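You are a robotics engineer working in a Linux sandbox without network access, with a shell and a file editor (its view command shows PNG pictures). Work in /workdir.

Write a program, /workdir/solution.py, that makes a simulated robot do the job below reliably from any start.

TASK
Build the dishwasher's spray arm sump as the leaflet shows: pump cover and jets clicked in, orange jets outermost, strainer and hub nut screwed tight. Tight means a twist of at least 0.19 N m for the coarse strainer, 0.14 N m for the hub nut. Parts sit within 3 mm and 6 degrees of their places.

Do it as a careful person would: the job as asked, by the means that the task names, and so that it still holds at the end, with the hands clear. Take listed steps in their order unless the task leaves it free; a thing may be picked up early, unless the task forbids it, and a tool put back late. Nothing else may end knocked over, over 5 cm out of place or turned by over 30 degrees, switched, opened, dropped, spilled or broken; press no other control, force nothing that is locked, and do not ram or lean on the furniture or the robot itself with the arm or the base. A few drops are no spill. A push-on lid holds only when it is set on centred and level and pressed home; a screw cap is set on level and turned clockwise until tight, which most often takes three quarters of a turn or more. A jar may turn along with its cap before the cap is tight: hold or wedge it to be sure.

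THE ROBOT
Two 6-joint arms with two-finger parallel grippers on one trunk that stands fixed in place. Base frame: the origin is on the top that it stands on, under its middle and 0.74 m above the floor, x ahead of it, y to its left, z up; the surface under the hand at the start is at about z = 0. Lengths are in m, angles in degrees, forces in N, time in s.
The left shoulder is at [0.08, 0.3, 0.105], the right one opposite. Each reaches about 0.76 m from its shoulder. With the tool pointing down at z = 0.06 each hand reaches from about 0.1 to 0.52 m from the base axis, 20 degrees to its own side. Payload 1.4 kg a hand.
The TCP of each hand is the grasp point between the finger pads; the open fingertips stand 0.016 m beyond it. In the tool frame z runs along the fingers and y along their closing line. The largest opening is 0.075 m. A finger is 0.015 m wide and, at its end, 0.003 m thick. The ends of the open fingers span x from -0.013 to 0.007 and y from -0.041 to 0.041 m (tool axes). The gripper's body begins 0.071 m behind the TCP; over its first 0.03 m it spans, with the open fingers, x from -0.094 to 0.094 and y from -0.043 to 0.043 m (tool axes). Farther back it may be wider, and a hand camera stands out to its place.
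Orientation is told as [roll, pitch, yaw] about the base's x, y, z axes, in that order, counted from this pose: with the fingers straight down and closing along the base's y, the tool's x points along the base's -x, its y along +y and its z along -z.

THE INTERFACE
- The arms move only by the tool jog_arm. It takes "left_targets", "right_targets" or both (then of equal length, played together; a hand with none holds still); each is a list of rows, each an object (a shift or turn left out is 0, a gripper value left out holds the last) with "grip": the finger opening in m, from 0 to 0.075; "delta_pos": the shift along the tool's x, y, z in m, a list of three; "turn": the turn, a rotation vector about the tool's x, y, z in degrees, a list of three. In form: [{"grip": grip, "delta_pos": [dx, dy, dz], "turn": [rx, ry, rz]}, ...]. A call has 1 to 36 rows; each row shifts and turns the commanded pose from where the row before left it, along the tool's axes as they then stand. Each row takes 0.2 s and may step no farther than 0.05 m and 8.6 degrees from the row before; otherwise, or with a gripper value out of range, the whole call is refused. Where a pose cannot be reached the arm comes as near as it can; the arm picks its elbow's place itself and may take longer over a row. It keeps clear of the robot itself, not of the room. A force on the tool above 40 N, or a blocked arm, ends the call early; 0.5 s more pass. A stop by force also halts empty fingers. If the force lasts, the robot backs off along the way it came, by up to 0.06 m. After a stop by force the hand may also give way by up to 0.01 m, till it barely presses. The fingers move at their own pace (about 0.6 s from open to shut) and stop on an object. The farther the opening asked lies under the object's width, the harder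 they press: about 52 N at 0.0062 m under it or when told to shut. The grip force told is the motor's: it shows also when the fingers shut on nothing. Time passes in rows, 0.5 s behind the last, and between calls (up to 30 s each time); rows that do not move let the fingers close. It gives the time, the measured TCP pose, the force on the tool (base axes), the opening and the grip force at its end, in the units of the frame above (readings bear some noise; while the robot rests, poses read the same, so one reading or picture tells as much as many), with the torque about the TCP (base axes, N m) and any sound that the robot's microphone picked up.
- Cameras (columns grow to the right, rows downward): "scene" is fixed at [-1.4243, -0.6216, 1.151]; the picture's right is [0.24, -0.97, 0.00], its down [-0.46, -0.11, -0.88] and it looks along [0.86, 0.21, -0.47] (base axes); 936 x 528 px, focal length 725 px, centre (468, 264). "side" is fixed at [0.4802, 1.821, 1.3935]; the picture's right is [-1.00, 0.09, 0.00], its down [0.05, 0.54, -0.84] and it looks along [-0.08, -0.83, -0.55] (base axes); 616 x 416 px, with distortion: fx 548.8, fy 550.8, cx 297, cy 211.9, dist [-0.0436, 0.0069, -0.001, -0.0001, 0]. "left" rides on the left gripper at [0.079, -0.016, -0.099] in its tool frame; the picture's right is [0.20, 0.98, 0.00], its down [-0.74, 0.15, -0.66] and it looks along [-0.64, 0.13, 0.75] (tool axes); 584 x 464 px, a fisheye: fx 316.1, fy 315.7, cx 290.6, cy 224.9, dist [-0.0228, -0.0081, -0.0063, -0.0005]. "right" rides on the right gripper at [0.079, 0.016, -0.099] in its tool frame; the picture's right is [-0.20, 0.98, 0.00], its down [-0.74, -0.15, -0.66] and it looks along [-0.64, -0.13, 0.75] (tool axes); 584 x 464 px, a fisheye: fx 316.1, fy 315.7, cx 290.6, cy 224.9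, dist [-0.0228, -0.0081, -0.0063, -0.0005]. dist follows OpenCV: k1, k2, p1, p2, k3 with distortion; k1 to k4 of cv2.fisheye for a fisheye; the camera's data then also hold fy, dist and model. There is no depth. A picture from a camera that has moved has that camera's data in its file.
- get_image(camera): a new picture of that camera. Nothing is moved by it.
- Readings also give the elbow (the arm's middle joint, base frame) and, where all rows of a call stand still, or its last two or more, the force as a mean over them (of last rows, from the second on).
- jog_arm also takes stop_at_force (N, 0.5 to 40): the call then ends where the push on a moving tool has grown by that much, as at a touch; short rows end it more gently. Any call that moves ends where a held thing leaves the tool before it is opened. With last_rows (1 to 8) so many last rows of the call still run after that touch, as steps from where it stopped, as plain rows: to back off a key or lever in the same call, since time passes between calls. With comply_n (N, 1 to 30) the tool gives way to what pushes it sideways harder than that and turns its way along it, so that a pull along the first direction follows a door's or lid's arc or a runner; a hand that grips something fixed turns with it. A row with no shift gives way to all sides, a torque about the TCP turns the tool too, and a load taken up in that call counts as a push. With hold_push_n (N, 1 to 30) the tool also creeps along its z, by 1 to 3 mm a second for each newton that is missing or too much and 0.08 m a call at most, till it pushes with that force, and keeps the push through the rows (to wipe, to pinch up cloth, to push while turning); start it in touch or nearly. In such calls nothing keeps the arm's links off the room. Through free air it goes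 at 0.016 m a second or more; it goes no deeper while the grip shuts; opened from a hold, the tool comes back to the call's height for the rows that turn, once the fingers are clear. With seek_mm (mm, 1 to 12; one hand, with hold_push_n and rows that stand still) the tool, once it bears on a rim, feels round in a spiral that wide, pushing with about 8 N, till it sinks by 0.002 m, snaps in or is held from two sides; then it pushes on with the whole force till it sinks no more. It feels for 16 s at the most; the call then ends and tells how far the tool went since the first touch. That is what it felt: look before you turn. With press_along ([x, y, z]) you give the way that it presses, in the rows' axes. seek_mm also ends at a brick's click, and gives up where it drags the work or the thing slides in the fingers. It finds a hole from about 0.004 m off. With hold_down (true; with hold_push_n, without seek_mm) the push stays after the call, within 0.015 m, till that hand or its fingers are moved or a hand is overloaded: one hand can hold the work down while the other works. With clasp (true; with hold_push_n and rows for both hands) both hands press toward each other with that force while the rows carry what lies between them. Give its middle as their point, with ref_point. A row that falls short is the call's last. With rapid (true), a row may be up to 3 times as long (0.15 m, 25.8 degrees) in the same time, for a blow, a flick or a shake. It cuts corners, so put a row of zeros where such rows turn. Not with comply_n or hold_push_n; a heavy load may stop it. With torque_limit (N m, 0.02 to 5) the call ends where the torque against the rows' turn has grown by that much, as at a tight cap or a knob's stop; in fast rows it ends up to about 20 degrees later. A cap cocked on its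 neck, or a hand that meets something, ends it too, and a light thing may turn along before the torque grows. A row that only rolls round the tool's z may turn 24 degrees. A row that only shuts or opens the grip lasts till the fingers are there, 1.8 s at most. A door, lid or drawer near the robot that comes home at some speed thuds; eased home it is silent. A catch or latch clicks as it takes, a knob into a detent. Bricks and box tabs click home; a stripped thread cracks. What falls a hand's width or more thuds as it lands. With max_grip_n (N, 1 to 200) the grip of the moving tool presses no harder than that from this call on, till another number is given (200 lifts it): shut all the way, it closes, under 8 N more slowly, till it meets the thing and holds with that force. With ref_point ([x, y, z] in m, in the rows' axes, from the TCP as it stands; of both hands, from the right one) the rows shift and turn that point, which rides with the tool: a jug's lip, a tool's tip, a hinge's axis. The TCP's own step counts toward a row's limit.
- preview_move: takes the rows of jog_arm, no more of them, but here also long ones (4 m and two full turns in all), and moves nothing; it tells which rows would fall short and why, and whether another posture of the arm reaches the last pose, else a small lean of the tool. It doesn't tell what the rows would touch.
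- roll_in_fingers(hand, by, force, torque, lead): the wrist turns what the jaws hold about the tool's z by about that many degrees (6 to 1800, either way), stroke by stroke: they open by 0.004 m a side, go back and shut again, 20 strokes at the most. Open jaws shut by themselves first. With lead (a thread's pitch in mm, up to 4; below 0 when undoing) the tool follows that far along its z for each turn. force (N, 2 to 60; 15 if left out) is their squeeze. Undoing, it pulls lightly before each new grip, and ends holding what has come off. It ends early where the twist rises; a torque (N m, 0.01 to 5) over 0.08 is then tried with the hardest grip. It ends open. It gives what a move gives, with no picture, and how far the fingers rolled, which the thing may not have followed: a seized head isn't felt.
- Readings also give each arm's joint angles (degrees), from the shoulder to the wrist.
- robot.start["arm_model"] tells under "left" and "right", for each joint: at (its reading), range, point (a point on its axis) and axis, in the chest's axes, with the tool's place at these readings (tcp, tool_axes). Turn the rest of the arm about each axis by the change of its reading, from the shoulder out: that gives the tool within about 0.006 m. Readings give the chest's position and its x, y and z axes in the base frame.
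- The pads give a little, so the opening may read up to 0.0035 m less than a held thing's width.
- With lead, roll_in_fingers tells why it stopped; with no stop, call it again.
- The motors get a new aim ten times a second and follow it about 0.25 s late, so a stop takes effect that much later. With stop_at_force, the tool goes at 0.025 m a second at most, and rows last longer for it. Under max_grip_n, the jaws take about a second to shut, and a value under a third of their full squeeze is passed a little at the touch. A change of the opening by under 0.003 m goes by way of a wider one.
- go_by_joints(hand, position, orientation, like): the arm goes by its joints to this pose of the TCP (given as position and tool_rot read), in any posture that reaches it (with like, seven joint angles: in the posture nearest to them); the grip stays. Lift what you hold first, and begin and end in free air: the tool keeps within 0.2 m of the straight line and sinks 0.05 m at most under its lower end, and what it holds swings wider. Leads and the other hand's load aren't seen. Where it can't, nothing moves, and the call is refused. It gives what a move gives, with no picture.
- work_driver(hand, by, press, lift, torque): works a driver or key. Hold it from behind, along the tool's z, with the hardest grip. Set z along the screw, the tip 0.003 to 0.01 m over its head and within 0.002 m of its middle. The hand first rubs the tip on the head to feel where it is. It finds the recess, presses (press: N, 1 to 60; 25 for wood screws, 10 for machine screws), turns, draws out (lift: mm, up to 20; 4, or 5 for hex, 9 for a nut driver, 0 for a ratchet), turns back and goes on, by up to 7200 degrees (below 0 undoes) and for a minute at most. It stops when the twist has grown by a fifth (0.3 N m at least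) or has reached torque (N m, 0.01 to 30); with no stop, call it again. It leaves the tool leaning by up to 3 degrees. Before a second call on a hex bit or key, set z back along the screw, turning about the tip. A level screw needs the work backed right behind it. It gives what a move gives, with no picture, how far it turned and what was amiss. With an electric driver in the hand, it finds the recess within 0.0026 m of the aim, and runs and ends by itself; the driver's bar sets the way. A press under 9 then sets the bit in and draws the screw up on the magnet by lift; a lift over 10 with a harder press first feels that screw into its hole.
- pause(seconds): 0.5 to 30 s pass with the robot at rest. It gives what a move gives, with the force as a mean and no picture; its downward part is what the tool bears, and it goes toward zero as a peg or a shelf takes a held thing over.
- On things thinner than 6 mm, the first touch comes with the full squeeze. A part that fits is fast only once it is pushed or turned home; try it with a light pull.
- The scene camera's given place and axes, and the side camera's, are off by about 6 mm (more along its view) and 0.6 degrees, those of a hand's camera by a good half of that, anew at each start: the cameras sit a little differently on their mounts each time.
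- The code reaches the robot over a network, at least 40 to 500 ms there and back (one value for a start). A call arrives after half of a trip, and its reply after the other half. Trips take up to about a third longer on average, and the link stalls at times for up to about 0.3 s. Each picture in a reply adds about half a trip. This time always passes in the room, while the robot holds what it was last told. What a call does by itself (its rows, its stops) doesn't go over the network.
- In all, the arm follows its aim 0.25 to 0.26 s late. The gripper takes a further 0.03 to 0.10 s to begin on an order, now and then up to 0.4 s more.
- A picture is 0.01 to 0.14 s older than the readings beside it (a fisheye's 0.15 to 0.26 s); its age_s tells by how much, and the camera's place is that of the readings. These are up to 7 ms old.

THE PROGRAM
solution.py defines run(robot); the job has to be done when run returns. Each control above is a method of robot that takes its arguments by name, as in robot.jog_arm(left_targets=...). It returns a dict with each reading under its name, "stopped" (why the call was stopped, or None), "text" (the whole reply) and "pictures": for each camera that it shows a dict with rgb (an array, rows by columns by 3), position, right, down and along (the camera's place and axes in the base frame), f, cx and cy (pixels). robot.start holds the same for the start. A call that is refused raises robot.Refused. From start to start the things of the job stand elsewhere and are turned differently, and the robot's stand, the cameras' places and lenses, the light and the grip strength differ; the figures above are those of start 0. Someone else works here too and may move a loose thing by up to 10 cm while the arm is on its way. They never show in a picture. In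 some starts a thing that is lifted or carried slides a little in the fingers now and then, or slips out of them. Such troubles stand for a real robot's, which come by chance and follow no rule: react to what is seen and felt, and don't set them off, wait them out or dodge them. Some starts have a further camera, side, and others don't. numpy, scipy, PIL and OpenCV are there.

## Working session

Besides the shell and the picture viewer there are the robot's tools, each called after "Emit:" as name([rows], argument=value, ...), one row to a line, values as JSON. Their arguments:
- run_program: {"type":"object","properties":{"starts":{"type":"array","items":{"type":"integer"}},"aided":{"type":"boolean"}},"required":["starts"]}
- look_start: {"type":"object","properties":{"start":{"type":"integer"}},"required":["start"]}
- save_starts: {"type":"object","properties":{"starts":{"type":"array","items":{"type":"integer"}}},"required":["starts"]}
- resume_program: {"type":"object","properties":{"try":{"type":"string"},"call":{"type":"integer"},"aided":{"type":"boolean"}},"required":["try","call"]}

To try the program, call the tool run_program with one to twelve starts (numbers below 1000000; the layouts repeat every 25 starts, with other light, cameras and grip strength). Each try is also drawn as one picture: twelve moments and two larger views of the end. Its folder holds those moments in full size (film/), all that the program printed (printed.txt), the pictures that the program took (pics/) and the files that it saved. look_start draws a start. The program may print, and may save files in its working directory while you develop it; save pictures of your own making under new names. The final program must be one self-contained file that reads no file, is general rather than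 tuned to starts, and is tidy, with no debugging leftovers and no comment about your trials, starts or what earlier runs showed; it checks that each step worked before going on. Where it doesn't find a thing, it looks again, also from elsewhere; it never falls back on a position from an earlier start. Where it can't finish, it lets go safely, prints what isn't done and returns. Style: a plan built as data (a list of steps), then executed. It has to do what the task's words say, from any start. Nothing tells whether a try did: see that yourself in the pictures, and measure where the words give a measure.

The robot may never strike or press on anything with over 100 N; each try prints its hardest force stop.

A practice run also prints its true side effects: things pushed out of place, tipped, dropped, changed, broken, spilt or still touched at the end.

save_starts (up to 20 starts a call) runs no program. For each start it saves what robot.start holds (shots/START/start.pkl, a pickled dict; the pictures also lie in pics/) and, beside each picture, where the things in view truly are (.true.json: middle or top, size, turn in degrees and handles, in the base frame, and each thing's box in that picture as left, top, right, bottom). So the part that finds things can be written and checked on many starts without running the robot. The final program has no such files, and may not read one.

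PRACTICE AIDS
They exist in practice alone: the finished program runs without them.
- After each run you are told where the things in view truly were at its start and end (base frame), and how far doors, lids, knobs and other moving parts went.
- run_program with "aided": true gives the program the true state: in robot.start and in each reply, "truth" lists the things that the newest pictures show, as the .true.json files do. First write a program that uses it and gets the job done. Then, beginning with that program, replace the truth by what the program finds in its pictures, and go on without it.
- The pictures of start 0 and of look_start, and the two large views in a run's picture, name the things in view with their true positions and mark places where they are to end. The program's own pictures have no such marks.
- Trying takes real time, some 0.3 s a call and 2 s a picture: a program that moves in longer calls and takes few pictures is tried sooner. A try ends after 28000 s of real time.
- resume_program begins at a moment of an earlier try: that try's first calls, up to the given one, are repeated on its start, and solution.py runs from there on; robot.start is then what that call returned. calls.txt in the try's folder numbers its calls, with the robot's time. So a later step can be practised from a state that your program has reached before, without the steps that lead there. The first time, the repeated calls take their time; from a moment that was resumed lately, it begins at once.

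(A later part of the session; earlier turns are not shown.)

```bash
cd /workdir; dev/tp 017 | sed -E 's/(cjet|aarm):t[0-9]+ //g' | cut -c1-420; grep -c "heard: pop" runs/017_*/dev.txt | grep -v ":0"; X="^  miss|spot |  tilt |confirm |option|^  hold" W=150 dev/ar 017_start109 1 75 2
```

```text
017_start103: ivalve: iimpeller:t89 [the impeller is not where it was ] iimpeller1:t97 ccover:t173 iscreen:t223 ifilter:t278 sstrainer:t331 iwasher:t514 iarm:t560 snut:t609 [the jaws have not shut on the blue jet ] cjet1:t1073 END t1496 cpu 98.30
017_start108: ivalve: iimpeller:t80 ccover:t180 [the pump cover has left the fingers ] ccover1:t201 iscreen:t278 ifilter:t336 sstrainer:t375 iwasher:t535 iarm:t605 snut:t648 END t1409 cpu 97.25
017_start109: ivalve: iimpeller:t86 ccover:t175 iscreen:t223 ifilter:t325 [the fine filter does not go in ] ifilter1:t435 [the fine filter does not sit in its place ] ifilter2:t530 [no fine filter is to be seen ] ifilter3:t572 [no fine filter is to be seen ] ifilter4:t627 [no fine filter is to be seen ] END t698 cpu 98.15
017_start110: ivalve: iimpeller:t91 ccover:t178 iscreen:t221 ifilter:t285 sstrainer:t348 iwasher:t588 iarm:t630 snut:t692 END t1554 cpu 91.46
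017_start113: ivalve: iimpeller:t102 ccover:t156 iscreen:t203 ifilter:t263 sstrainer:t316 iwasher:t575 iarm:t630 snut:t723 [the hub nut is not where it was ] snut1:t922 [the hub nut is not where it was ] snut2:t966 [the hub nut is not where it was ] snut3:t1010 [the hub nut is not where it was ] snut4:t1054 [the hub nut is not where it was ] END t1106 cpu 86.72
017_start115: ivalve: iimpeller:t82 ccover:t169 iscreen:t222 ifilter:t277 sstrainer:t324 iwasher:t461 iarm:t510 snut:t567 END t1382 cpu 89.33
017_start117: ivalve: iimpeller:t101 ccover:t166 iscreen:t218 ifilter:t273 sstrainer:t319 iwasher:t470 iarm:t515 snut:t576 END t1447 cpu 94.74
017_start118: ivalve: iimpeller:t92 ccover:t138 [the pump cover does not go in ] ccover1:t277 iscreen:t320 ifilter:t405 sstrainer:t505 iwasher:t678 iarm:t729 snut:t782 [the hub nut cannot be taken hold of where it lies ] snut1:t936 [the fingers do not get round the hub nut ] snut2:t1013 END t1897 cpu 128.27
017_start119: ivalve: iimpeller:t78 ccover:t122 iscreen:t164 ifilter:t260 sstrainer:t326 iwasher:t453 iarm:t496 snut:t550 END t1231 cpu 88.02
017_start123: ivalve: iimpeller:t85 ccover:t148 iscreen:t190 ifilter:t249 sstrainer:t291 iwasher:t418 iarm:t466 snut:t540 END t1314 cpu 84.42
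017_start126: ivalve: iimpeller:t94 ccover:t135 iscreen:t178 ifilter:t245 sstrainer:t289 iwasher:t526 iarm:t574 [the spray arm is not where it was ] iarm1:t581 snut:t652 [the orange jet has popped out again ] cjet1:t1465 [the orange jet does not go in ] cjet2:t1639 [the orange jet does not go in ] cjet3:t1797 [the orange jet does not go in ] cjet4:t1930 END t2159 cpu 192.91
017_start147: ivalve: iimpeller:t84 [the impeller is not where it was ] iimpeller1:t91 ccover:t193 iscreen:t229 ifilter:t280 sstrainer:t322 iwasher:t476 iarm:t517 snut:t579 [the spray arm does not stay in line ] aarm1:t1397 END t1426 cpu 108.56
runs/017_start103/dev.txt:1
runs/017_start110/dev.txt:1
runs/017_start126/dev.txt:1
 sight steel screen 0.66 158 by [0.2 -0.5 -0.2] [0.1 -0.1 -0.2] at [429.9 -154.8 79.3] TRUE [433 -160 81] tilt 0 yaw -90 err [-3.3 5.7 -1.5]
 seat off [-2.6 -1.3 55] [-0.2 0.5 -0]
 c231 r t389 [414.6 -82 141.9] w54.8 g27 F [-7.2 -4.2 -5.4] 
 c232 r t391 [416.9 -81.2 145.2] w54.8 g27 F [-6.9 -4 -3.7] 
 look 233 0.65 230 moved [-0.3 0 -0.1] [-0 0.1 -0] TRUE [407 -87 120] tilt 35 yaw -90 err [12.5 5.7 -8.3]
 sight steel screen 0.65 156 by [0.2 0.1 -0.1] [-0 0 0.1] at [430.1 -154.7 79.2] TRUE [433 -160 81] tilt 0 yaw -90 err [-3.1 5.2 -1.7]
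 seat off [-1.4 -0.2 55.6] [-0.3 0.6 1.3]
 c234 r t393 [418 -80.7 140] w54.8 g26 F [-5.7 -3.9 -3.4] 
 c235 r t394 [418.4 -80.5 138.7] w54.8 g27 F [-7.2 -4.7 -4.5] 
 c236 r t395 [418.6 -80.5 138.9] w54.8 g26 F [-8.2 -4.3 -4.1] 
 c237 r t396 [421.8 -78.8 131.5] w54.8 g26 F [-8.4 -4.5 -4.8] 
 probe got 41.80
 c238 r t399 [435.7 -76.6 105.6] w54.8 g26 F [7.9 3 7.2] 
 c239 r t403 [435.8 -78.2 104.6] w54.8 g27 F [9 1.5 6.1] 
 down 15.63
 c240 r t404 [436.8 -78.4 105] w54.8 g26 F [0.1 -2.3 0.3] 
 look 241 0.61 156 moved [1.1 -0.9 -0.1] [-0.1 -0.1 -0.1] TRUE [425 -84 83] tilt 45 yaw -93 err [19.7 5.1 -10.9]
 sight steel screen 0.53 105 by [-0.6 0.3 0.3] [0.1 0.1 0.1] at [429.6 -154.4 79.6] TRUE [432 -160 81] tilt 0 yaw -90 err [-1.9 5.3 -1.8]
 seat off [27.8 2.6 15.8] [0.8 -6 -2.1]
 c242 r t407 [439.4 -78.7 112.8] w54.8 g27 F [-5.9 -4.9 -3.6] 
 c243 r t409 [420.4 -81 148.7] w54.8 g26 F [-6.8 -4.3 -5] 
 look 244 0.64 231 moved [0.5 0.4 -2.6] [-0.2 0.2 0] TRUE [405 -86 127] tilt 50 yaw -92 err [19.5 5.5 -14]
 sight steel screen 0.61 143 by [0.2 -0.2 -0.1] [0 0 -0] at [429.7 -154.6 79.5] TRUE [432 -159 81] tilt 0 yaw -90 err [-2.4 4.6 -1.4]
 seat off [4.5 0.7 56.6] [-0.1 -0.6 -0.8]
 c245 r t412 [419.6 -80.2 142] w54.8 g27 F [-5.9 -3.6 -4.4] 
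 c246 r t413 [418.7 -80.1 142] w54.8 g27 F [-3.7 -2 -1.9] 
 look 247 0.63 218 moved [0.1 0.1 0.9] [0 -0.1 -0] TRUE [403 -86 123] tilt 51 yaw -91 err [18.6 5.7 -13.6]
 sight steel screen 0.60 143 by [0.2 0 -0.6] [-0 -0.1 -0.1] at [429.9 -154.6 78.9] TRUE [432 -159 81] tilt 0 yaw -90 err [-2.3 4.4 -1.5]
 seat off [0.9 0.6 53.3] [-0.5 0.6 -0.3]
 c248 r t415 [417.1 -80.2 141.5] w54.8 g27 F [-6.8 -4.5 -4.5] 
 c249 r t416 [417.2 -80.5 138.8] w54.8 g27 F [-7.8 -6 -4.3] 
 c250 r t417 [419.8 -79.2 140.5] w54.8 g27 F [-8.6 -4.9 -4.1] 
 c251 r t418 [419.7 -79.3 140.6] w54.8 g26 F [-3.7 -2.7 -2.1] 
 c252 r t420 [420.1 -78.8 130.2] w54.8 g26 F [-5.3 -3.1 -2.5] 
 probe got 40.61
 c253 r t423 [433.4 -75.4 104.5] w54.8 g27 F [7.8 3.5 6.7] 
 c254 r t427 [434.2 -78.2 103.1] w54.8 g27 F [9.1 3.2 6.4] 
 down 14.30
 c255 r t428 [435.5 -78.3 103.4] w54.8 g27 F [-1.6 -3 -1] 
 look 256 0.61 158 moved [1.8 -2 0.3] [-0.1 -0.2 -0.4] TRUE [423 -84 84] tilt 51 yaw -94 err [21.5 4.3 -13.2]
 sight steel screen 0.53 109 by [-0.2 0.4 0.5] [-0.1 0 0.1] at [429.7 -154.1 79.4] TRUE [432 -159 81] tilt 0 yaw -90 err [-2.1 4.4 -2.1]
 seat off [27.7 2 14.8] [1.4 -6.3 -2.8]
 c257 r t430 [436.7 -80.5 108.1] w54.8 g26 F [-5.2 -4.1 -3.6] 
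 c258 r t433 [417.4 -83.7 146.1] w54.8 g27 F [-7.7 -4.4 -4.4] 
 look 259 0.63 222 moved [0.7 1.9 -0.5] [0.1 -0.1 0.2] TRUE [399 -88 128] tilt 57 yaw -91 err [22.2 6.1 -15.7]
 sight steel screen 0.62 149 by [0 -0.5 -0.2] [-0 0.1 -0.1] at [429.7 -154.7 79.1] TRUE [432 -159 81] tilt 0 yaw -90 err [-2.3 4.9 -1.6]
 seat off [0.7 -0.7 56.2] [-0.2 0.2 -0.2]
 c260 r t435 [417.7 -81.2 143.5] w54.8 g27 F [-5.2 -3.2 -3.2] 
 look 261 0.63 214 moved [-0.7 -0.3 -0.4] [-0.2 0.2 0] TRUE [399 -87 126] tilt 58 yaw -91 err [20.7 5.4 -16.4]
 sight steel screen 0.61 145 by [0.5 0.2 -0.3] [0 -0.1 -0.1] at [430.2 -154.4 78.9] TRUE [432 -159 81] tilt 0 yaw -90 err [-2.3 4.3 -1.9]
 seat off [-1.5 -0.7 53.6] [-0.4 0.9 -0.1]
TROUBLE the fine filter does not go in 
===== insert fine filter 1
 c262 r t440 [354.7 -187.8 242.7] w54.8 g26 F [4.1 -0.2 3] 
```

```bash
cd /workdir && M=1 W=170 dev/lg 017_start109 "===== insert fine filter 0" "TROUBLE" | grep -vE "miss|sight steel|option" | head -64
```

```text
===== insert fine filter 0
grasp fine filter width 56.10 tool z [30.7 0.5 -95.2] joints [-8.2 26 67.5 68.8 2.8 7.7]
 c197 r t328 [463.7 -359.5 174.6] w74.9 g0 F [-7.2 0.6 -4.8] 
 look 198 0.70 144 moved [-0 -1.4 0.5] [-0.4 -0 -0] 
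 sight fine filter 0.71 135 by [0.4 0.4 -0.6] [0.1 0.2 1.2] at [480.3 -356.6 48.5] TRUE [482 -362 49] tilt 0 yaw -90 err [-2.1 5 0.1]
 c199 r t331 [467.3 -357.1 97.2] w74.9 g0 F [5.3 -0.6 2.8] 
 look 200 0.65 108 moved [-2.1 2.7 -1.5] [0.2 0.5 0.2] 
 sight fine filter 0.57 99 by [1.1 0.4 -0.9] [0.1 0.2 0.2] at [481.4 -356.3 47.6] TRUE [482 -362 49] tilt 0 yaw -90 err [-1.7 5.4 -0.5]
 c201 r t333 [471.3 -355.7 100.6] w74.9 g0 F [6.6 -1.1 1.3] 
 c202 r t334 [476.8 -356 96.8] w74.9 g0 F [1.4 -0.1 1.5] 
 look 203 0.65 86 moved [1 0.1 0.1] [-0 -0.2 0.1] 
 sight fine filter 0.54 93 by [-0.2 0.3 0] [-0 0.2 0] at [481.2 -356 47.7] TRUE [482 -362 49] tilt 0 yaw -90 err [-0.6 5.7 -1.4]
 c204 r t337 [476.1 -355.7 82.2] w74.9 g0 F [2.3 0.2 2.9] 
 c205 r t339 [476.3 -356.3 80.9] w54.8 g27 F [1.1 -0.5 2.8] {'max_grip_n': 30} 
 c206 r t340 [474.7 -356 90.9] w54.8 g27 F [-1.2 -0.1 -3.6] 
 hold 0.59 95 0.62 100 centre [-0.6 0.1 10.5] turn [-0.1 0.8 0]
 look 207 0.65 78 moved [0.4 -0.2 -0.3] [0 -0.1 -0] TRUE [480 -361 59] tilt 1 yaw -91 err [-0.6 5.4 -2]
seat 55.45 joints [31.9 27.7 63.4 74.3 -9.1 -31.3]
 c208 r t345 [416.8 -81.1 165.1] w54.8 g27 F [0.9 0.8 2.7] 
 hold 0.59 94 0.63 101 centre [-0.4 0.1 10.5] turn [-0.3 0.9 0.1]
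 look 209 0.66 248 moved [-5.8 1.3 -0.9] [-0.4 0.4 0.5] TRUE [418 -85 133] tilt 2 yaw -92 err [-3.8 5.3 -2.4]
 seat off [-7.1 1.6 74.3] [-0.2 0.4 0.2]
 c210 r t347 [418.2 -80.9 154.4] w54.8 g27 F [4.9 3.6 3.8] 
 c211 r t349 [418.8 -81.3 137.9] w54.8 g27 F [6.2 4.4 2.9] 
 c212 r t351 [418.7 -81.7 141.8] w54.8 g27 F [5.4 3.9 1.8] 
 hold 0.61 97 0.65 103 centre [-0.5 0.1 10.7] turn [-0.3 0.9 0.1]
 look 213 0.62 208 moved [1.1 0.3 -1.4] [-0.1 -0.1 0.1] TRUE [426 -88 110] tilt 2 yaw -93 err [-2.4 6.5 -3.5]
 seat off [3 -0.3 50.4] [-0.2 -0 0]
 c214 r t353 [419.4 -81 144.8] w54.8 g27 F [6.2 4.9 2.8] 
 c215 r t354 [414.7 -83.3 144.6] w54.8 g27 F [5.9 3.4 1.9] 
 c216 r t355 [415.2 -82.8 144.7] w54.8 g27 F [6.3 4.3 2.5] 
 c217 r t356 [415.5 -82.7 145] w54.8 g27 F [3.5 3.1 1.4] 
 hold 0.56 89 0.64 102 centre [-0.3 0.1 10.1] turn [-0.2 0.6 0.1]
 look 218 0.63 211 moved [0.2 0.4 -0.3] [-0 -0.1 -0] TRUE [422 -89 114] tilt 1 yaw -95 err [-2.5 6.7 -2.7]
 seat off [-1 -0.6 55.4] [0.6 -0.7 -2.4]
 c219 r t359 [419.2 -80.8 138.9] w54.8 g27 F [5.7 4.4 2.5] 
 c220 r t360 [417 -82.1 137.2] w54.8 g26 F [8.2 4.8 2.9] 
 c221 r t361 [415.7 -83.1 133] w54.8 g27 F [4.9 3.9 3.2] 
 probe got 43.70
 c222 r t362 [415.9 -82.9 133.2] w54.8 g26 F [0.8 2.3 1.7] 
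 c223 r t374 [429.4 -82.9 121.8] w54.8 g27 F [2.8 1.1 7.7] {'hold_push_n': 6, 'seek_mm': 3} the right tool went since the first touch: [0.0151, -0.0016, -0.011] | stopped
 sought 33.36
 c224 r t377 [434.9 -80.1 113.2] w54.8 g26 F [-2.9 -4 3.3] 
 c225 r t381 [434.9 -80.3 111.6] w54.8 g27 F [-3.6 -3.9 6.7] 
 down 22.76
 c226 r t382 [435.4 -80 112.5] w54.8 g27 F [-2.9 -2.2 3] 
 hold 0.04 6 0.32 49 centre [-0.3 0 10.4] turn [0 0 -0]
 look 227 0.60 162 moved [1.7 -2.3 -0.3] [-0.1 -0.2 -0.3] TRUE [430 -87 85] tilt 29 yaw -93 err [13.3 5.4 -6]
 seat off [26 0.3 22.9] [1.5 -5.4 -1.4]
 c228 r t385 [434.7 -83.4 118.9] w54.8 g27 F [-6.6 -4.4 -3.4] 
 c229 r t387 [415.5 -84 145.4] w54.8 g26 F [-7.6 -4.3 -4.3] 
 hold 0.03 5 0.55 91 centre [-0.9 -0 10] turn [0.1 -0 -0]
 look 230 0.65 222 moved [-0 1.6 -0.9] [0 0 0.2] TRUE [405 -89 119] tilt 35 yaw -92 err [13.2 6.5 -7.8]
 seat off [-2.6 -1.3 55] [-0.2 0.5 -0]
 c231 r t389 [414.6 -82 141.9] w54.8 g27 F [-7.2 -4.2 -5.4] 
 c232 r t391 [416.9 -81.2 145.2] w54.8 g27 F [-6.9 -4 -3.7] 
 hold 0.06 9 0.56 91 centre [-0.7 -0.1 10] turn [0 0 -0]
 look 233 0.65 230 moved [-0.3 0 -0.1] [-0 0.1 -0] TRUE [407 -87 120] tilt 35 yaw -90 err [12.5 5.7 -8.3]
 seat off [-1.4 -0.2 55.6] [-0.3 0.6 1.3]
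 c234 r t393 [418 -80.7 140] w54.8 g26 F [-5.7 -3.9 -3.4] 
 c235 r t394 [418.4 -80.5 138.7] w54.8 g27 F [-7.2 -4.7 -4.5] 
 c236 r t395 [418.6 -80.5 138.9] w54.8 g26 F [-8.2 -4.3 -4.1] 
 c237 r t396 [421.8 -78.8 131.5] w54.8 g26 F [-8.4 -4.5 -4.8] 
 probe got 41.80
```

```bash
cd /workdir && for d in runs/01[67]_*; do awk -v r=${d##*start} '/^=====/{st=$(NF-1)} /probe got/{p=$3; n[st]++} /seek_mm/{s=$0; sub(/.*first touch: /,"",s); sub(/ \| the commanded.*/,"",s); gsub(/stopped in row [0-9]+ \(right hand\):?/,"",s); print st, r, "probe", p, substr(s,1,110)}' $d/dev.txt; done | sort | cut -c1-150; cat runs/01[67]_*/dev.txt | awk '/^=====/{st=$(NF-1)} /probe got/{a[st]=a[st] " " int($3+.5)} END{for(k in a) print k, substr(a[k],1,400)}'
```

```text
arm 113 probe 28.25 [0.0001, -0.0008, -0.0071]
arm 115 probe 26.96 [0.0, 0.0, -0.0003]
arm 117 probe 27.50 [0.0, 0.0, 0.0]
arm 123 probe 27.37 [-0.0005, 0.0004, 0.0008]
arm 147 probe 28.10 [0.0, 0.0002, 0.0001]
cover 101 probe 5.03 [0.0001, 0.0001, -0.0017] | heard: snap |  it sank and bears again, or is held from two sides; the commanded p
cover 114 probe 7.20 [0.0001, 0.0, 0.0]
cover 118 probe 5.12 [0.0006, 0.0001, -0.0039] | heard: snap |  it sank and bears again, or is held from two sides; the commanded p
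cover 120 probe 7.46 [0.0001, 0.0002, -0.0003]
cover 123 probe 8.65 [0.0019, 0.0007, -0.0098] | heard: snap |  it sank and bears again, or is held from two sides; the commanded p
filter 109 probe 43.70 [0.0151, -0.0016, -0.011] |  it sank and bears again, or is held from two sides; the commanded pose is now the
filter 109 probe 43.76 [0.0058, 0.0025, -0.0106] |  it sank and bears again, or is held from two sides; the commanded pose is now the
filter 110 probe 44.19 [-0.0001, 0.0001, 0.0001]
filter 114 probe 45.41 [-0.0003, 0.0, 0.0005]
filter 118 probe 46.19 [0.0007, 0.0011, -0.0014]
impeller 101 probe 16.19 [-0.0001, 0.0002, -0.0006]
impeller 109 probe 12.05 [0.0002, 0.0001, -0.0011]
impeller 110 probe 11.85 [-0.0001, 0.0, -0.0002]
impeller 147 probe 11.59 [0.0001, -0.0001, -0.0034]
jet 103 probe 5.51 [0.0003, -0.0007, -0.0012] | heard: snap |  it sank and bears again, or is held from two sides; the commanded 
jet 103 probe 8.51 [0.0023, 0.0001, -0.0022] | heard: snap |  it sank and bears again, or is held from two sides; the commanded p
jet 104 probe 9.64 [-0.0008, -0.0005, -0.002]
jet 110 probe 6.46 [0.0023, -0.0007, -0.0014] | heard: snap |  it sank and bears again, or is held from two sides; the commanded 
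jet 114 probe 6.23 [0.0037, -0.0015, -0.0018] | heard: snap |  it sank and bears again, or is held from two sides; the commanded 
jet 115 probe 7.81 [0.0005, 0.0004, -0.0017]
jet 115 probe 9.49 [0.0016, -0.0001, -0.0016] | heard: snap |  it sank and bears again, or is held from two sides; the commanded 
jet 117 probe 11.64 [0.0001, -0.0008, -0.0006] | heard: snap |  it sank and bears again, or is held from two sides; the commanded 
jet 117 probe 5.77 [0.0005, -0.0008, -0.0011] | heard: snap |  it sank and bears again, or is held from two sides; the commanded 
jet 117 probe 6.87 [0.0079, 0.0002, -0.0023] | heard: snap |  it sank and bears again, or is held from two sides; the commanded p
jet 118 probe 8.46 [0.0029, -0.0007, -0.0024] | heard: snap |  it sank and bears again, or is held from two sides; the commanded 
jet 118 probe 9.58 [0.0005, 0.0001, -0.0068] |  it sank and bears again, or is held from two sides; the commanded pose is now the
jet 119 probe 8.24 [0.0036, -0.0002, -0.0022] | heard: snap |  it sank and bears again, or is held from two sides; the commanded 
jet 123 probe 6.48 [-0.0034, -0.0014, -0.0064] |  it sank and bears again, or is held from two sides; the commanded pose is now t
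jet 126 probe 10.10 [-0.0011, -0.0002, -0.0021]
jet 126 probe 10.22 [0.0015, -0.0003, -0.0017]
jet 126 probe 5.71 [-0.0021, 0.0, -0.0018]
jet 126 probe 6.11 [-0.001, -0.0002, -0.0024]
jet 126 probe 6.80 [0.0102, -0.0016, -0.0022] | heard: snap |  it sank and bears again, or is held from two sides; the commanded 
jet 126 probe 9.80 [-0.0015, -0.0001, -0.0021]
jet 147 probe 7.03 [0.0049, 0.0003, -0.0022] | heard: snap |  it sank and bears again, or is held from two sides; the commanded p
nut 110 probe 15.16 [0.0, -0.0002, -0.0004]
nut 113 probe 15.48 [0.0017, 0.0014, -0.0012]
nut 113 probe 15.98 [-0.0002, 0.0023, -0.0024]
screen 109 probe 4.43 [-0.0003, 0.0001, -0.002]
screen 109 probe 5.82 [-0.0004, 0.0009, -0.0067] |  it sank and bears again, or is held from two sides; the commanded pose is now th
screen 119 probe 5.97 [0.0001, -0.0003, -0.0008]
strainer 117 probe 41.33 [-0.0002, 0.0002, -0.0003]
valve 120 probe 10.99 [-0.0002, 0.0001, -0.0003]
screen  1 2 2 4 1 2 0 1 4 6 1 3 2 2 4 6 0 1 0 0
nut  12 12 12 12 12 12 13 14 12 13 15 15 16 13 12 13 12 11 11 13
washer  30 25 28 27 20 28 26 27 24 29 25 29 26 25 24 28 27
strainer  33 34 34 35 36 35 36 36 36 34 33 41 36 32 34 36 35
jet  5 2 3 1 4 1 5 5 2 3 2 3 0 1 10 4 3 4 4 2 1 5 1 5 6 3 2 3 1 5 5 3 6 2 9 5 4 4 4 5 3 3 2 1 5 2 4 2 4 6 3 4 8 2 4 9 0 0 3 6 12 5 4 2 5 7 3 2 5 10 8 0 4 2 0 0 8 3 2 4 6 1 3 2 4 3 4 3 3 4 3 1 10 10 6 6 1 10 5 5 3 7 2 2 3 1 5 7 5
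arm  22 24 22 24 21 26 25 24 24 28 27 28 23 22 27 24 28
filter  43 40 41 41 45 39 38 40 40 44 42 41 43 44 42 44 40 41 40 46 42 39 42 39 38 39
cover  4 5 1 2 7 4 1 7 -1 2 4 3 1 1 2 5 4 5 4 5 2 9 4 2
impeller  9 16 11 11 10 10 8 11 10 8 10 11 11 9 11 12 12 10 9 5 9 10 11 8 10 9 9 8 12
valve  9 6 6 9 5 7 9 11 9 8 7 7 8 5 9 8 9 8 7 10 9
```

```bash
cd /workdir && wc -l src/*.py && cat src/n_job.py
```

```text
   103 src/a_geometry.py
   168 src/b_shapes.py
    60 src/c_gripper.py
   224 src/d_matching.py
    33 src/devlog.py
    87 src/e_chain.py
   297 src/f_arm.py
   124 src/g_parts.py
    39 src/h_room.py
   155 src/i_kinds.py
   107 src/j_finding.py
   178 src/k_bench.py
   226 src/l_hand.py
   124 src/m_choosing.py
   341 src/n_job.py
  2266 total
from m_choosing import *  # DEV


# ---------------------------------------------------------------- the job

STOWED = (35, -25, 100, 88, 0, 0)
VANTAGES = ([(facing, -5, 78, 90, 25, -85) for facing in (0, 12, -14)]
            + [(facing, 10, 62, 90, -25, 85) for facing in (35, 20)])
LOOKOUTS = ([(facing, -5, 78, 90, 25, -85) for facing in (8, 30, 52, -14, -36, -58, -80, -102)],
            [(facing, -5, 78, 90, -25, 85) for facing in (-91, -69)]
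            + [(facing, 10, 62, 90, -25, 85) for facing in (-47, -25, -3, 19, 41, 63)])


class Job:
    """The right arm carries out the steps; each action is a method that raises Trouble if it fails."""

    ATTEMPTS = 5

    def __init__(self, robot):
        self.robot = robot
        self.arm, self.idle_arm = Arm(robot, "right"), Arm(robot, "left")
        body = Shape().tube(60, 0, 400).solid((-150, -850, 0), (750, WALL / MM, 400))
        for arm in (self.arm, self.idle_arm):
            body.tube(57, 0, 145, arm.chain.base[:2] / MM)
        self.bench = Bench(self.arm, Kind("robot", body))
        self.hand = Hand(self.arm, self.bench)
        self.planner = Planner(self.hand)
        self.prepared = self.oriented = self.surveyed = False
        self.parts, self.failures = {}, 0

    def carry_out(self, step):
        """Tries a step till it has worked, looking at everything anew after each failure."""
        for self.failures in range(self.ATTEMPTS):
            say('=====', step.action, step.kind.name, self.failures)  # DEV
            try:
                if not self.prepared:
                    self.prepare()
                if not self.oriented:
                    self.orient()
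                if not self.surveyed and not self.bench.held:
                    self.survey()
                getattr(self, step.action)(step)
                return True
            except Exception as trouble:
                print(f"{step}: {trouble}")
                say('TROUBLE', str(trouble), '' if isinstance(trouble, Trouble) else __import__('traceback').format_exc())  # DEV
                self.oriented = self.surveyed = False
        return False

    # -- looking round

    def prepare(self):
        """Puts the left arm out of the way, and finds how the right hand's camera sits."""
        self.idle_arm.follow(self.idle_arm.overhead(STOWED))
        mounted = self.arm.find_mount(self.robot.start["pictures"]["right"])
        for joints in LOOKOUTS[0]:
            if not mounted:
                self.arm.follow(self.arm.overhead(joints))
                mounted = self.arm.find_mount(self.robot.get_image(camera="right")["pictures"]["right"])
        say('mount', mounted)  # DEV
        self.prepared = True

    def look_from(self, joints):
        self.hand.go(self.arm.overhead(joints))
        return self.bench.look()

    def orient(self):
        """Frees the hand from the work, takes it up and finds the sump."""
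        bench = self.bench
        if bench.held and bench.held.placed:
            self.hand.let_go()
        if not bench.held and self.arm.opening < 0.004:
            self.arm.grip(0.008)
        lookouts = VANTAGES if bench.located else VANTAGES + LOOKOUTS[0] + LOOKOUTS[1]
        if not any(bench.locate_sump(self.look_from(joints)) for joints in lookouts):
            raise Trouble("the sump is nowhere to be seen")
        for thing in bench.things:
            if thing.placed and thing.kind is SPRAY_ARM:
                bench.find_turn(thing, bench.look())
        self.oriented = True

    def survey(self):
        """Finds all loose things. If a part stays missing, it looks from elsewhere, and in the tub."""
        bench, views = self.bench, []
        doubted = bench.loose()
        bench.things = [thing for thing in bench.things if thing not in doubted]
        for lookouts in LOOKOUTS:
            views += [self.look_from(joints) for joints in lookouts]
            bench.things += [thing for thing in doubted if bench.confirm(thing, views)]
            doubted = []
            bench.find_loose(views)
            if not any(kind.pinches for kind in bench.missing()):
                break
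        else:
            bench.find_loose(views, in_sump=True)
        self.surveyed = True

    # -- bringing a part to its seat

    def fetch(self, step):
        """Picks up a part for this step, setting it down first if no grasp suits its seat."""
        bench, hand, planner = self.bench, self.hand, self.planner
        for _ in range(4):
            things = [bench.held] if bench.held else [thing for thing in bench.loose() if thing.kind is step.kind]
            if not things:
                raise Trouble(f"no {step.kind.name} is to be seen")
            afresh = bench.held and self.failures > 1 and 0 in step.kind.lays
            for thing in () if afresh else things:
                grasp = planner.best_grasp(thing, step)
                if grasp:
                    if not bench.held:
                        hand.pick(thing, *grasp)
                    self.parts[step] = thing
                    return thing
            _, pose, grasp = planner.best_lay(things[0], step)
            if not bench.held:
                hand.pick(things[0], *grasp)
            hand.lay(pose)
            self.find_again(things[0])
        raise Trouble(f"the {step.kind.name} cannot be turned the right way up")

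    def find_again(self, thing):
        """Sees how a part that was set down has come to rest."""
        arm, bench = self.arm, self.bench
        bench.things.remove(thing)
        views = []
        for rung in (4, 7):
            self.hand.go(arm.ladder(arm.pose)[1:rung + 1], grip=OPEN)
            views.append(bench.look())
        bench.find_loose(views, kinds=[thing.kind])
        if thing.kind in bench.missing():
            self.survey()

    def set_in(self, step):
        """Brings the held part over its seat, lowers it from gate to gate and feels it in."""
        arm, bench, hand = self.arm, self.bench, self.hand
        thing, room = bench.held, bench.room()
        score = self.planner.rate_seats(step, inverse(bench.hold)[None], bench.pinch, room)[:, 0]
        if step.torque:
            seats = shifted(self.planner.seats(step), Z * step.rest * MM)
            score += hand.stroke(seats @ inverse(bench.hold), bench.pinch, room, seats[0, :3, 3], STROKE) / 20
        if score.max() < 0:
            raise Trouble(f"the {thing.kind.name} cannot be set in as it is held")
        within = (step.play * MM / 2, 0.002, 1, 0.4 if step.kind is SCREEN else 6)
        loose = [bench.one(kind) for kind in step.seat if kind is not TUB]

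        def seat():
            return self.planner.seats(step)[score.argmax()]

        def tool_at(height):
            return shifted(seat(), Z * height * MM) @ inverse(bench.hold)

        def height_now():
            return (arm.pose @ bench.hold - seat())[2, 3] / MM

        def measure():
            view = bench.look(*loose)
            seen = [bench.sight(base, view, 0.001, 3) for base in loose]
            say('  seat off', (thing.pose - seat())[:3, 3] / MM, spin_of(thing.pose @ inverse(seat())))  # DEV
            return view, all(seen)

        def lower(height):
            if height_now() > height + 14:
                hand.move(tool_at(height + 8), 0.005)
            hand.settle(tool_at(height), bench.hold[:3, 3], within)

        def feel_in(snaps):
            lower(step.entry + 3)
            arm.nudge(tool_at(max(step.entry - 6, step.rest - 3)), bench.hold[:3, 3], within, free=False)
            say('  probe got', height_now())  # DEV
            if height_now() > max(step.entry - 2.5, step.depth):
                arm.ease()
                hand.seek(step.push)
                say('  sought', height_now())  # DEV
            if height_now() > step.rest + 5:
                hand.move(tool_at(step.rest + 3), 0.004, free=False)
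            if arm.snaps == snaps:
                arm.nudge(tool_at(step.rest - 2), bench.hold[:3, 3], within, free=False)
            say('  down', height_now())  # DEV
            for share in (0.4, 1, 1.3, 1.6) if step.action == "click" else ():
                if arm.snaps == snaps and -3 < height_now() < step.entry - 2:
                    arm.lean_on(seat()[:3, 3], -Z * step.push * share)
                    arm.ease(0.8)
            arm.ease(0.8)
            hand.check_grip()

        say('seat', score.max(), 'joints', arm.chain.solve(tool_at(0)))  # DEV
        ladder = arm.ladder(tool_at(step.gates[1]))
        hand.travel(ladder[min(len(ladder) - 1, round((step.gates[0] - step.gates[1]) / 10))])
        view, seen = measure()
        bench.check_unmoved(view)
        if not seen and step.action == "click":
            raise Trouble("the place for the part is not where it was")
        for gate in step.gates[1:]:
            for _ in range(3):
                lower(gate)
                measure()
                if np.abs(arm.miss(tool_at(gate), bench.hold[:3, 3], within)).max() < 2:
                    break
        for _ in range(3):
            snaps = arm.snaps
            feel_in(snaps)
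            if step.action == "click":
                thing.placed = arm.snaps > snaps
            else:
                measure()
                off = (thing.pose - seat())[:3, 3] / MM
                thing.placed = np.hypot(*off[:2]) < 5 and step.rest - 8 < off[2] < step.depth
            if thing.placed:
                return
            hand.move(shifted(arm.pose, Z * 0.008), 0.002, free=False)
            hand.move(tool_at(step.gates[-1] + 3), 0.005, free=False)
            measure()
            lower(step.gates[-1])
            measure()
        raise Trouble(f"the {thing.kind.name} does not go in")

    def to_seat(self, thing, step):
        """Takes a part to sit in its place, turned as it is."""
        seats = self.planner.seats(step)
        turn = seats[0, :3, :3] if step.kind is SCREEN else about(2, bearing(thing.pose[:3, 0]))
        self.bench.put(thing, frame(seats[0, :3, 3], turn))

    def seen_seated(self, thing, step, depth):
        """Tells if a part is seen to sit in its place, from here or from farther off. None if unseen."""
        arm, bench, seated = self.arm, self.bench, None
        for attempt in range(4):
            if attempt:
                self.hand.go(arm.ladder(arm.pose)[:5] if attempt == 1 else arm.overhead(VANTAGES[attempt - 2]))
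            self.to_seat(thing, step)
            seat = thing.pose
            if bench.sight(thing, bench.look(thing), 0.0015, 2, 0.002):
                off = (thing.pose - seat)[:3, 3] / MM
                say('  SEATED', off)  # DEV
                seated = np.hypot(*off[:2]) < 4 and off[2] < depth
                if seated:
                    return True
                if bench.match.support > 0.6 and bench.match.count > 100 and attempt:
                    return False
        return seated

    # -- the actions

    def placed_part(self, step):
        thing = self.parts.get(step)
        return thing if thing and thing.placed else None

    def insert(self, step):
        """Sets a part in, lets go of it and sees that it has gone down into its place."""
        if not self.placed_part(step):
            self.fetch(step)
            self.set_in(step)
            self.hand.let_go()
        thing = self.parts[step]
        if not self.seen_seated(thing, step, step.depth + 0.5):
            thing.placed = False
            raise Trouble(f"the {thing.kind.name} does not sit in its place")

    def click(self, step):
        """Presses a part in till it is heard to snap, and lets go without its popping out."""
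        if not self.placed_part(step):
            thing = self.fetch(step)
            self.set_in(step)
            snaps = self.arm.snaps
            try:
                self.hand.let_go()
            finally:
                thing.placed = self.arm.snaps >= snaps
            if not thing.placed:
                raise Trouble(f"the {thing.kind.name} has popped out again")
        self.to_seat(self.parts[step], step)

    def screw(self, step):
        """Sets a part on its thread and turns it, stroke by stroke, till it is tight."""
        arm, bench, hand = self.arm, self.bench, self.hand
        if not self.placed_part(step):
            self.fetch(step)
            self.set_in(step)
        thing, grasp, turned = self.parts[step], None, 0
        while turned > -3600:
            pivot = self.planner.seats(step)[0, :3, 3]
            if not bench.held:
                thing.stand(pivot, bearing(thing.pose[:3, 0]))
                degrees, grasp = self.planner.best_stroke(thing, pivot, STROKE)
                hand.grasp(thing, *grasp, 0)
            elif not grasp:
                degrees = -hand.stroke(arm.pose[None], bench.pinch, bench.room(), pivot, STROKE)[0]
            if hand.twist(pivot, degrees, step.torque):
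                hand.let_go()
                if self.seen_seated(thing, step, 4) is False:
                    raise Trouble(f"the {thing.kind.name} is tight, but does not sit in its place")
                return
            turned += min(degrees, -30)
            if grasp and not thing.kind.period:
                hand.wind_back(pivot, degrees, *grasp)
            else:
                hand.let_go()
                thing.stand(pivot, bearing(thing.pose[:3, 0]))
                bench.sight(thing, bench.look(thing), 0.001, 8, 0.002)
            say('  AFTER', turned, thing.middle * 1000)  # DEV
        raise Trouble(f"the {thing.kind.name} does not come tight")

    def align(self, step):
        """Pushes the spray arm round till it lies in line, within so many degrees of play."""
        bench = self.bench
        thing = bench.one(step.kind)
        for _ in range(8):
            self.to_seat(thing, step)
            if not any(bench.find_turn(thing, self.look_from(joints)) for joints in VANTAGES):
                raise Trouble(f"the {thing.kind.name} is not to be seen")
            off = wrap(bearing(self.planner.seats(step)[0, :3, 0]) - bearing(thing.pose[:3, 0]), 180)
            say('  align', off)  # DEV
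            if abs(off) < step.play:
                return
            tool, degrees = self.planner.best_push(thing, off)
            self.hand.push(thing, tool, degrees)
            bench.put(thing, turn_about(thing.middle, Z * degrees) @ thing.pose)
        raise Trouble(f"the {thing.kind.name} does not stay in line")

    def withdraw(self):
        """Puts back whatever is still held, and takes the hand up and away."""
        bench, hand = self.bench, self.hand
        try:
            if bench.held and bench.held.placed:
                hand.let_go()
            elif bench.held:
                hand.lay(hand.grasped, wary=False)
            hand.go(self.arm.overhead(LOOKOUTS[0][4]))
        except (Trouble, self.robot.Refused) as trouble:
            print(f"While withdrawing: {trouble}")


def run(robot):
    job = Job(robot)
    for index, step in enumerate(PLAN):
        if not job.carry_out(step):
            print("Not done:", "; ".join(map(str, PLAN[index:])))
            break
    else:
        print("The sump is built.")
    job.withdraw()
```

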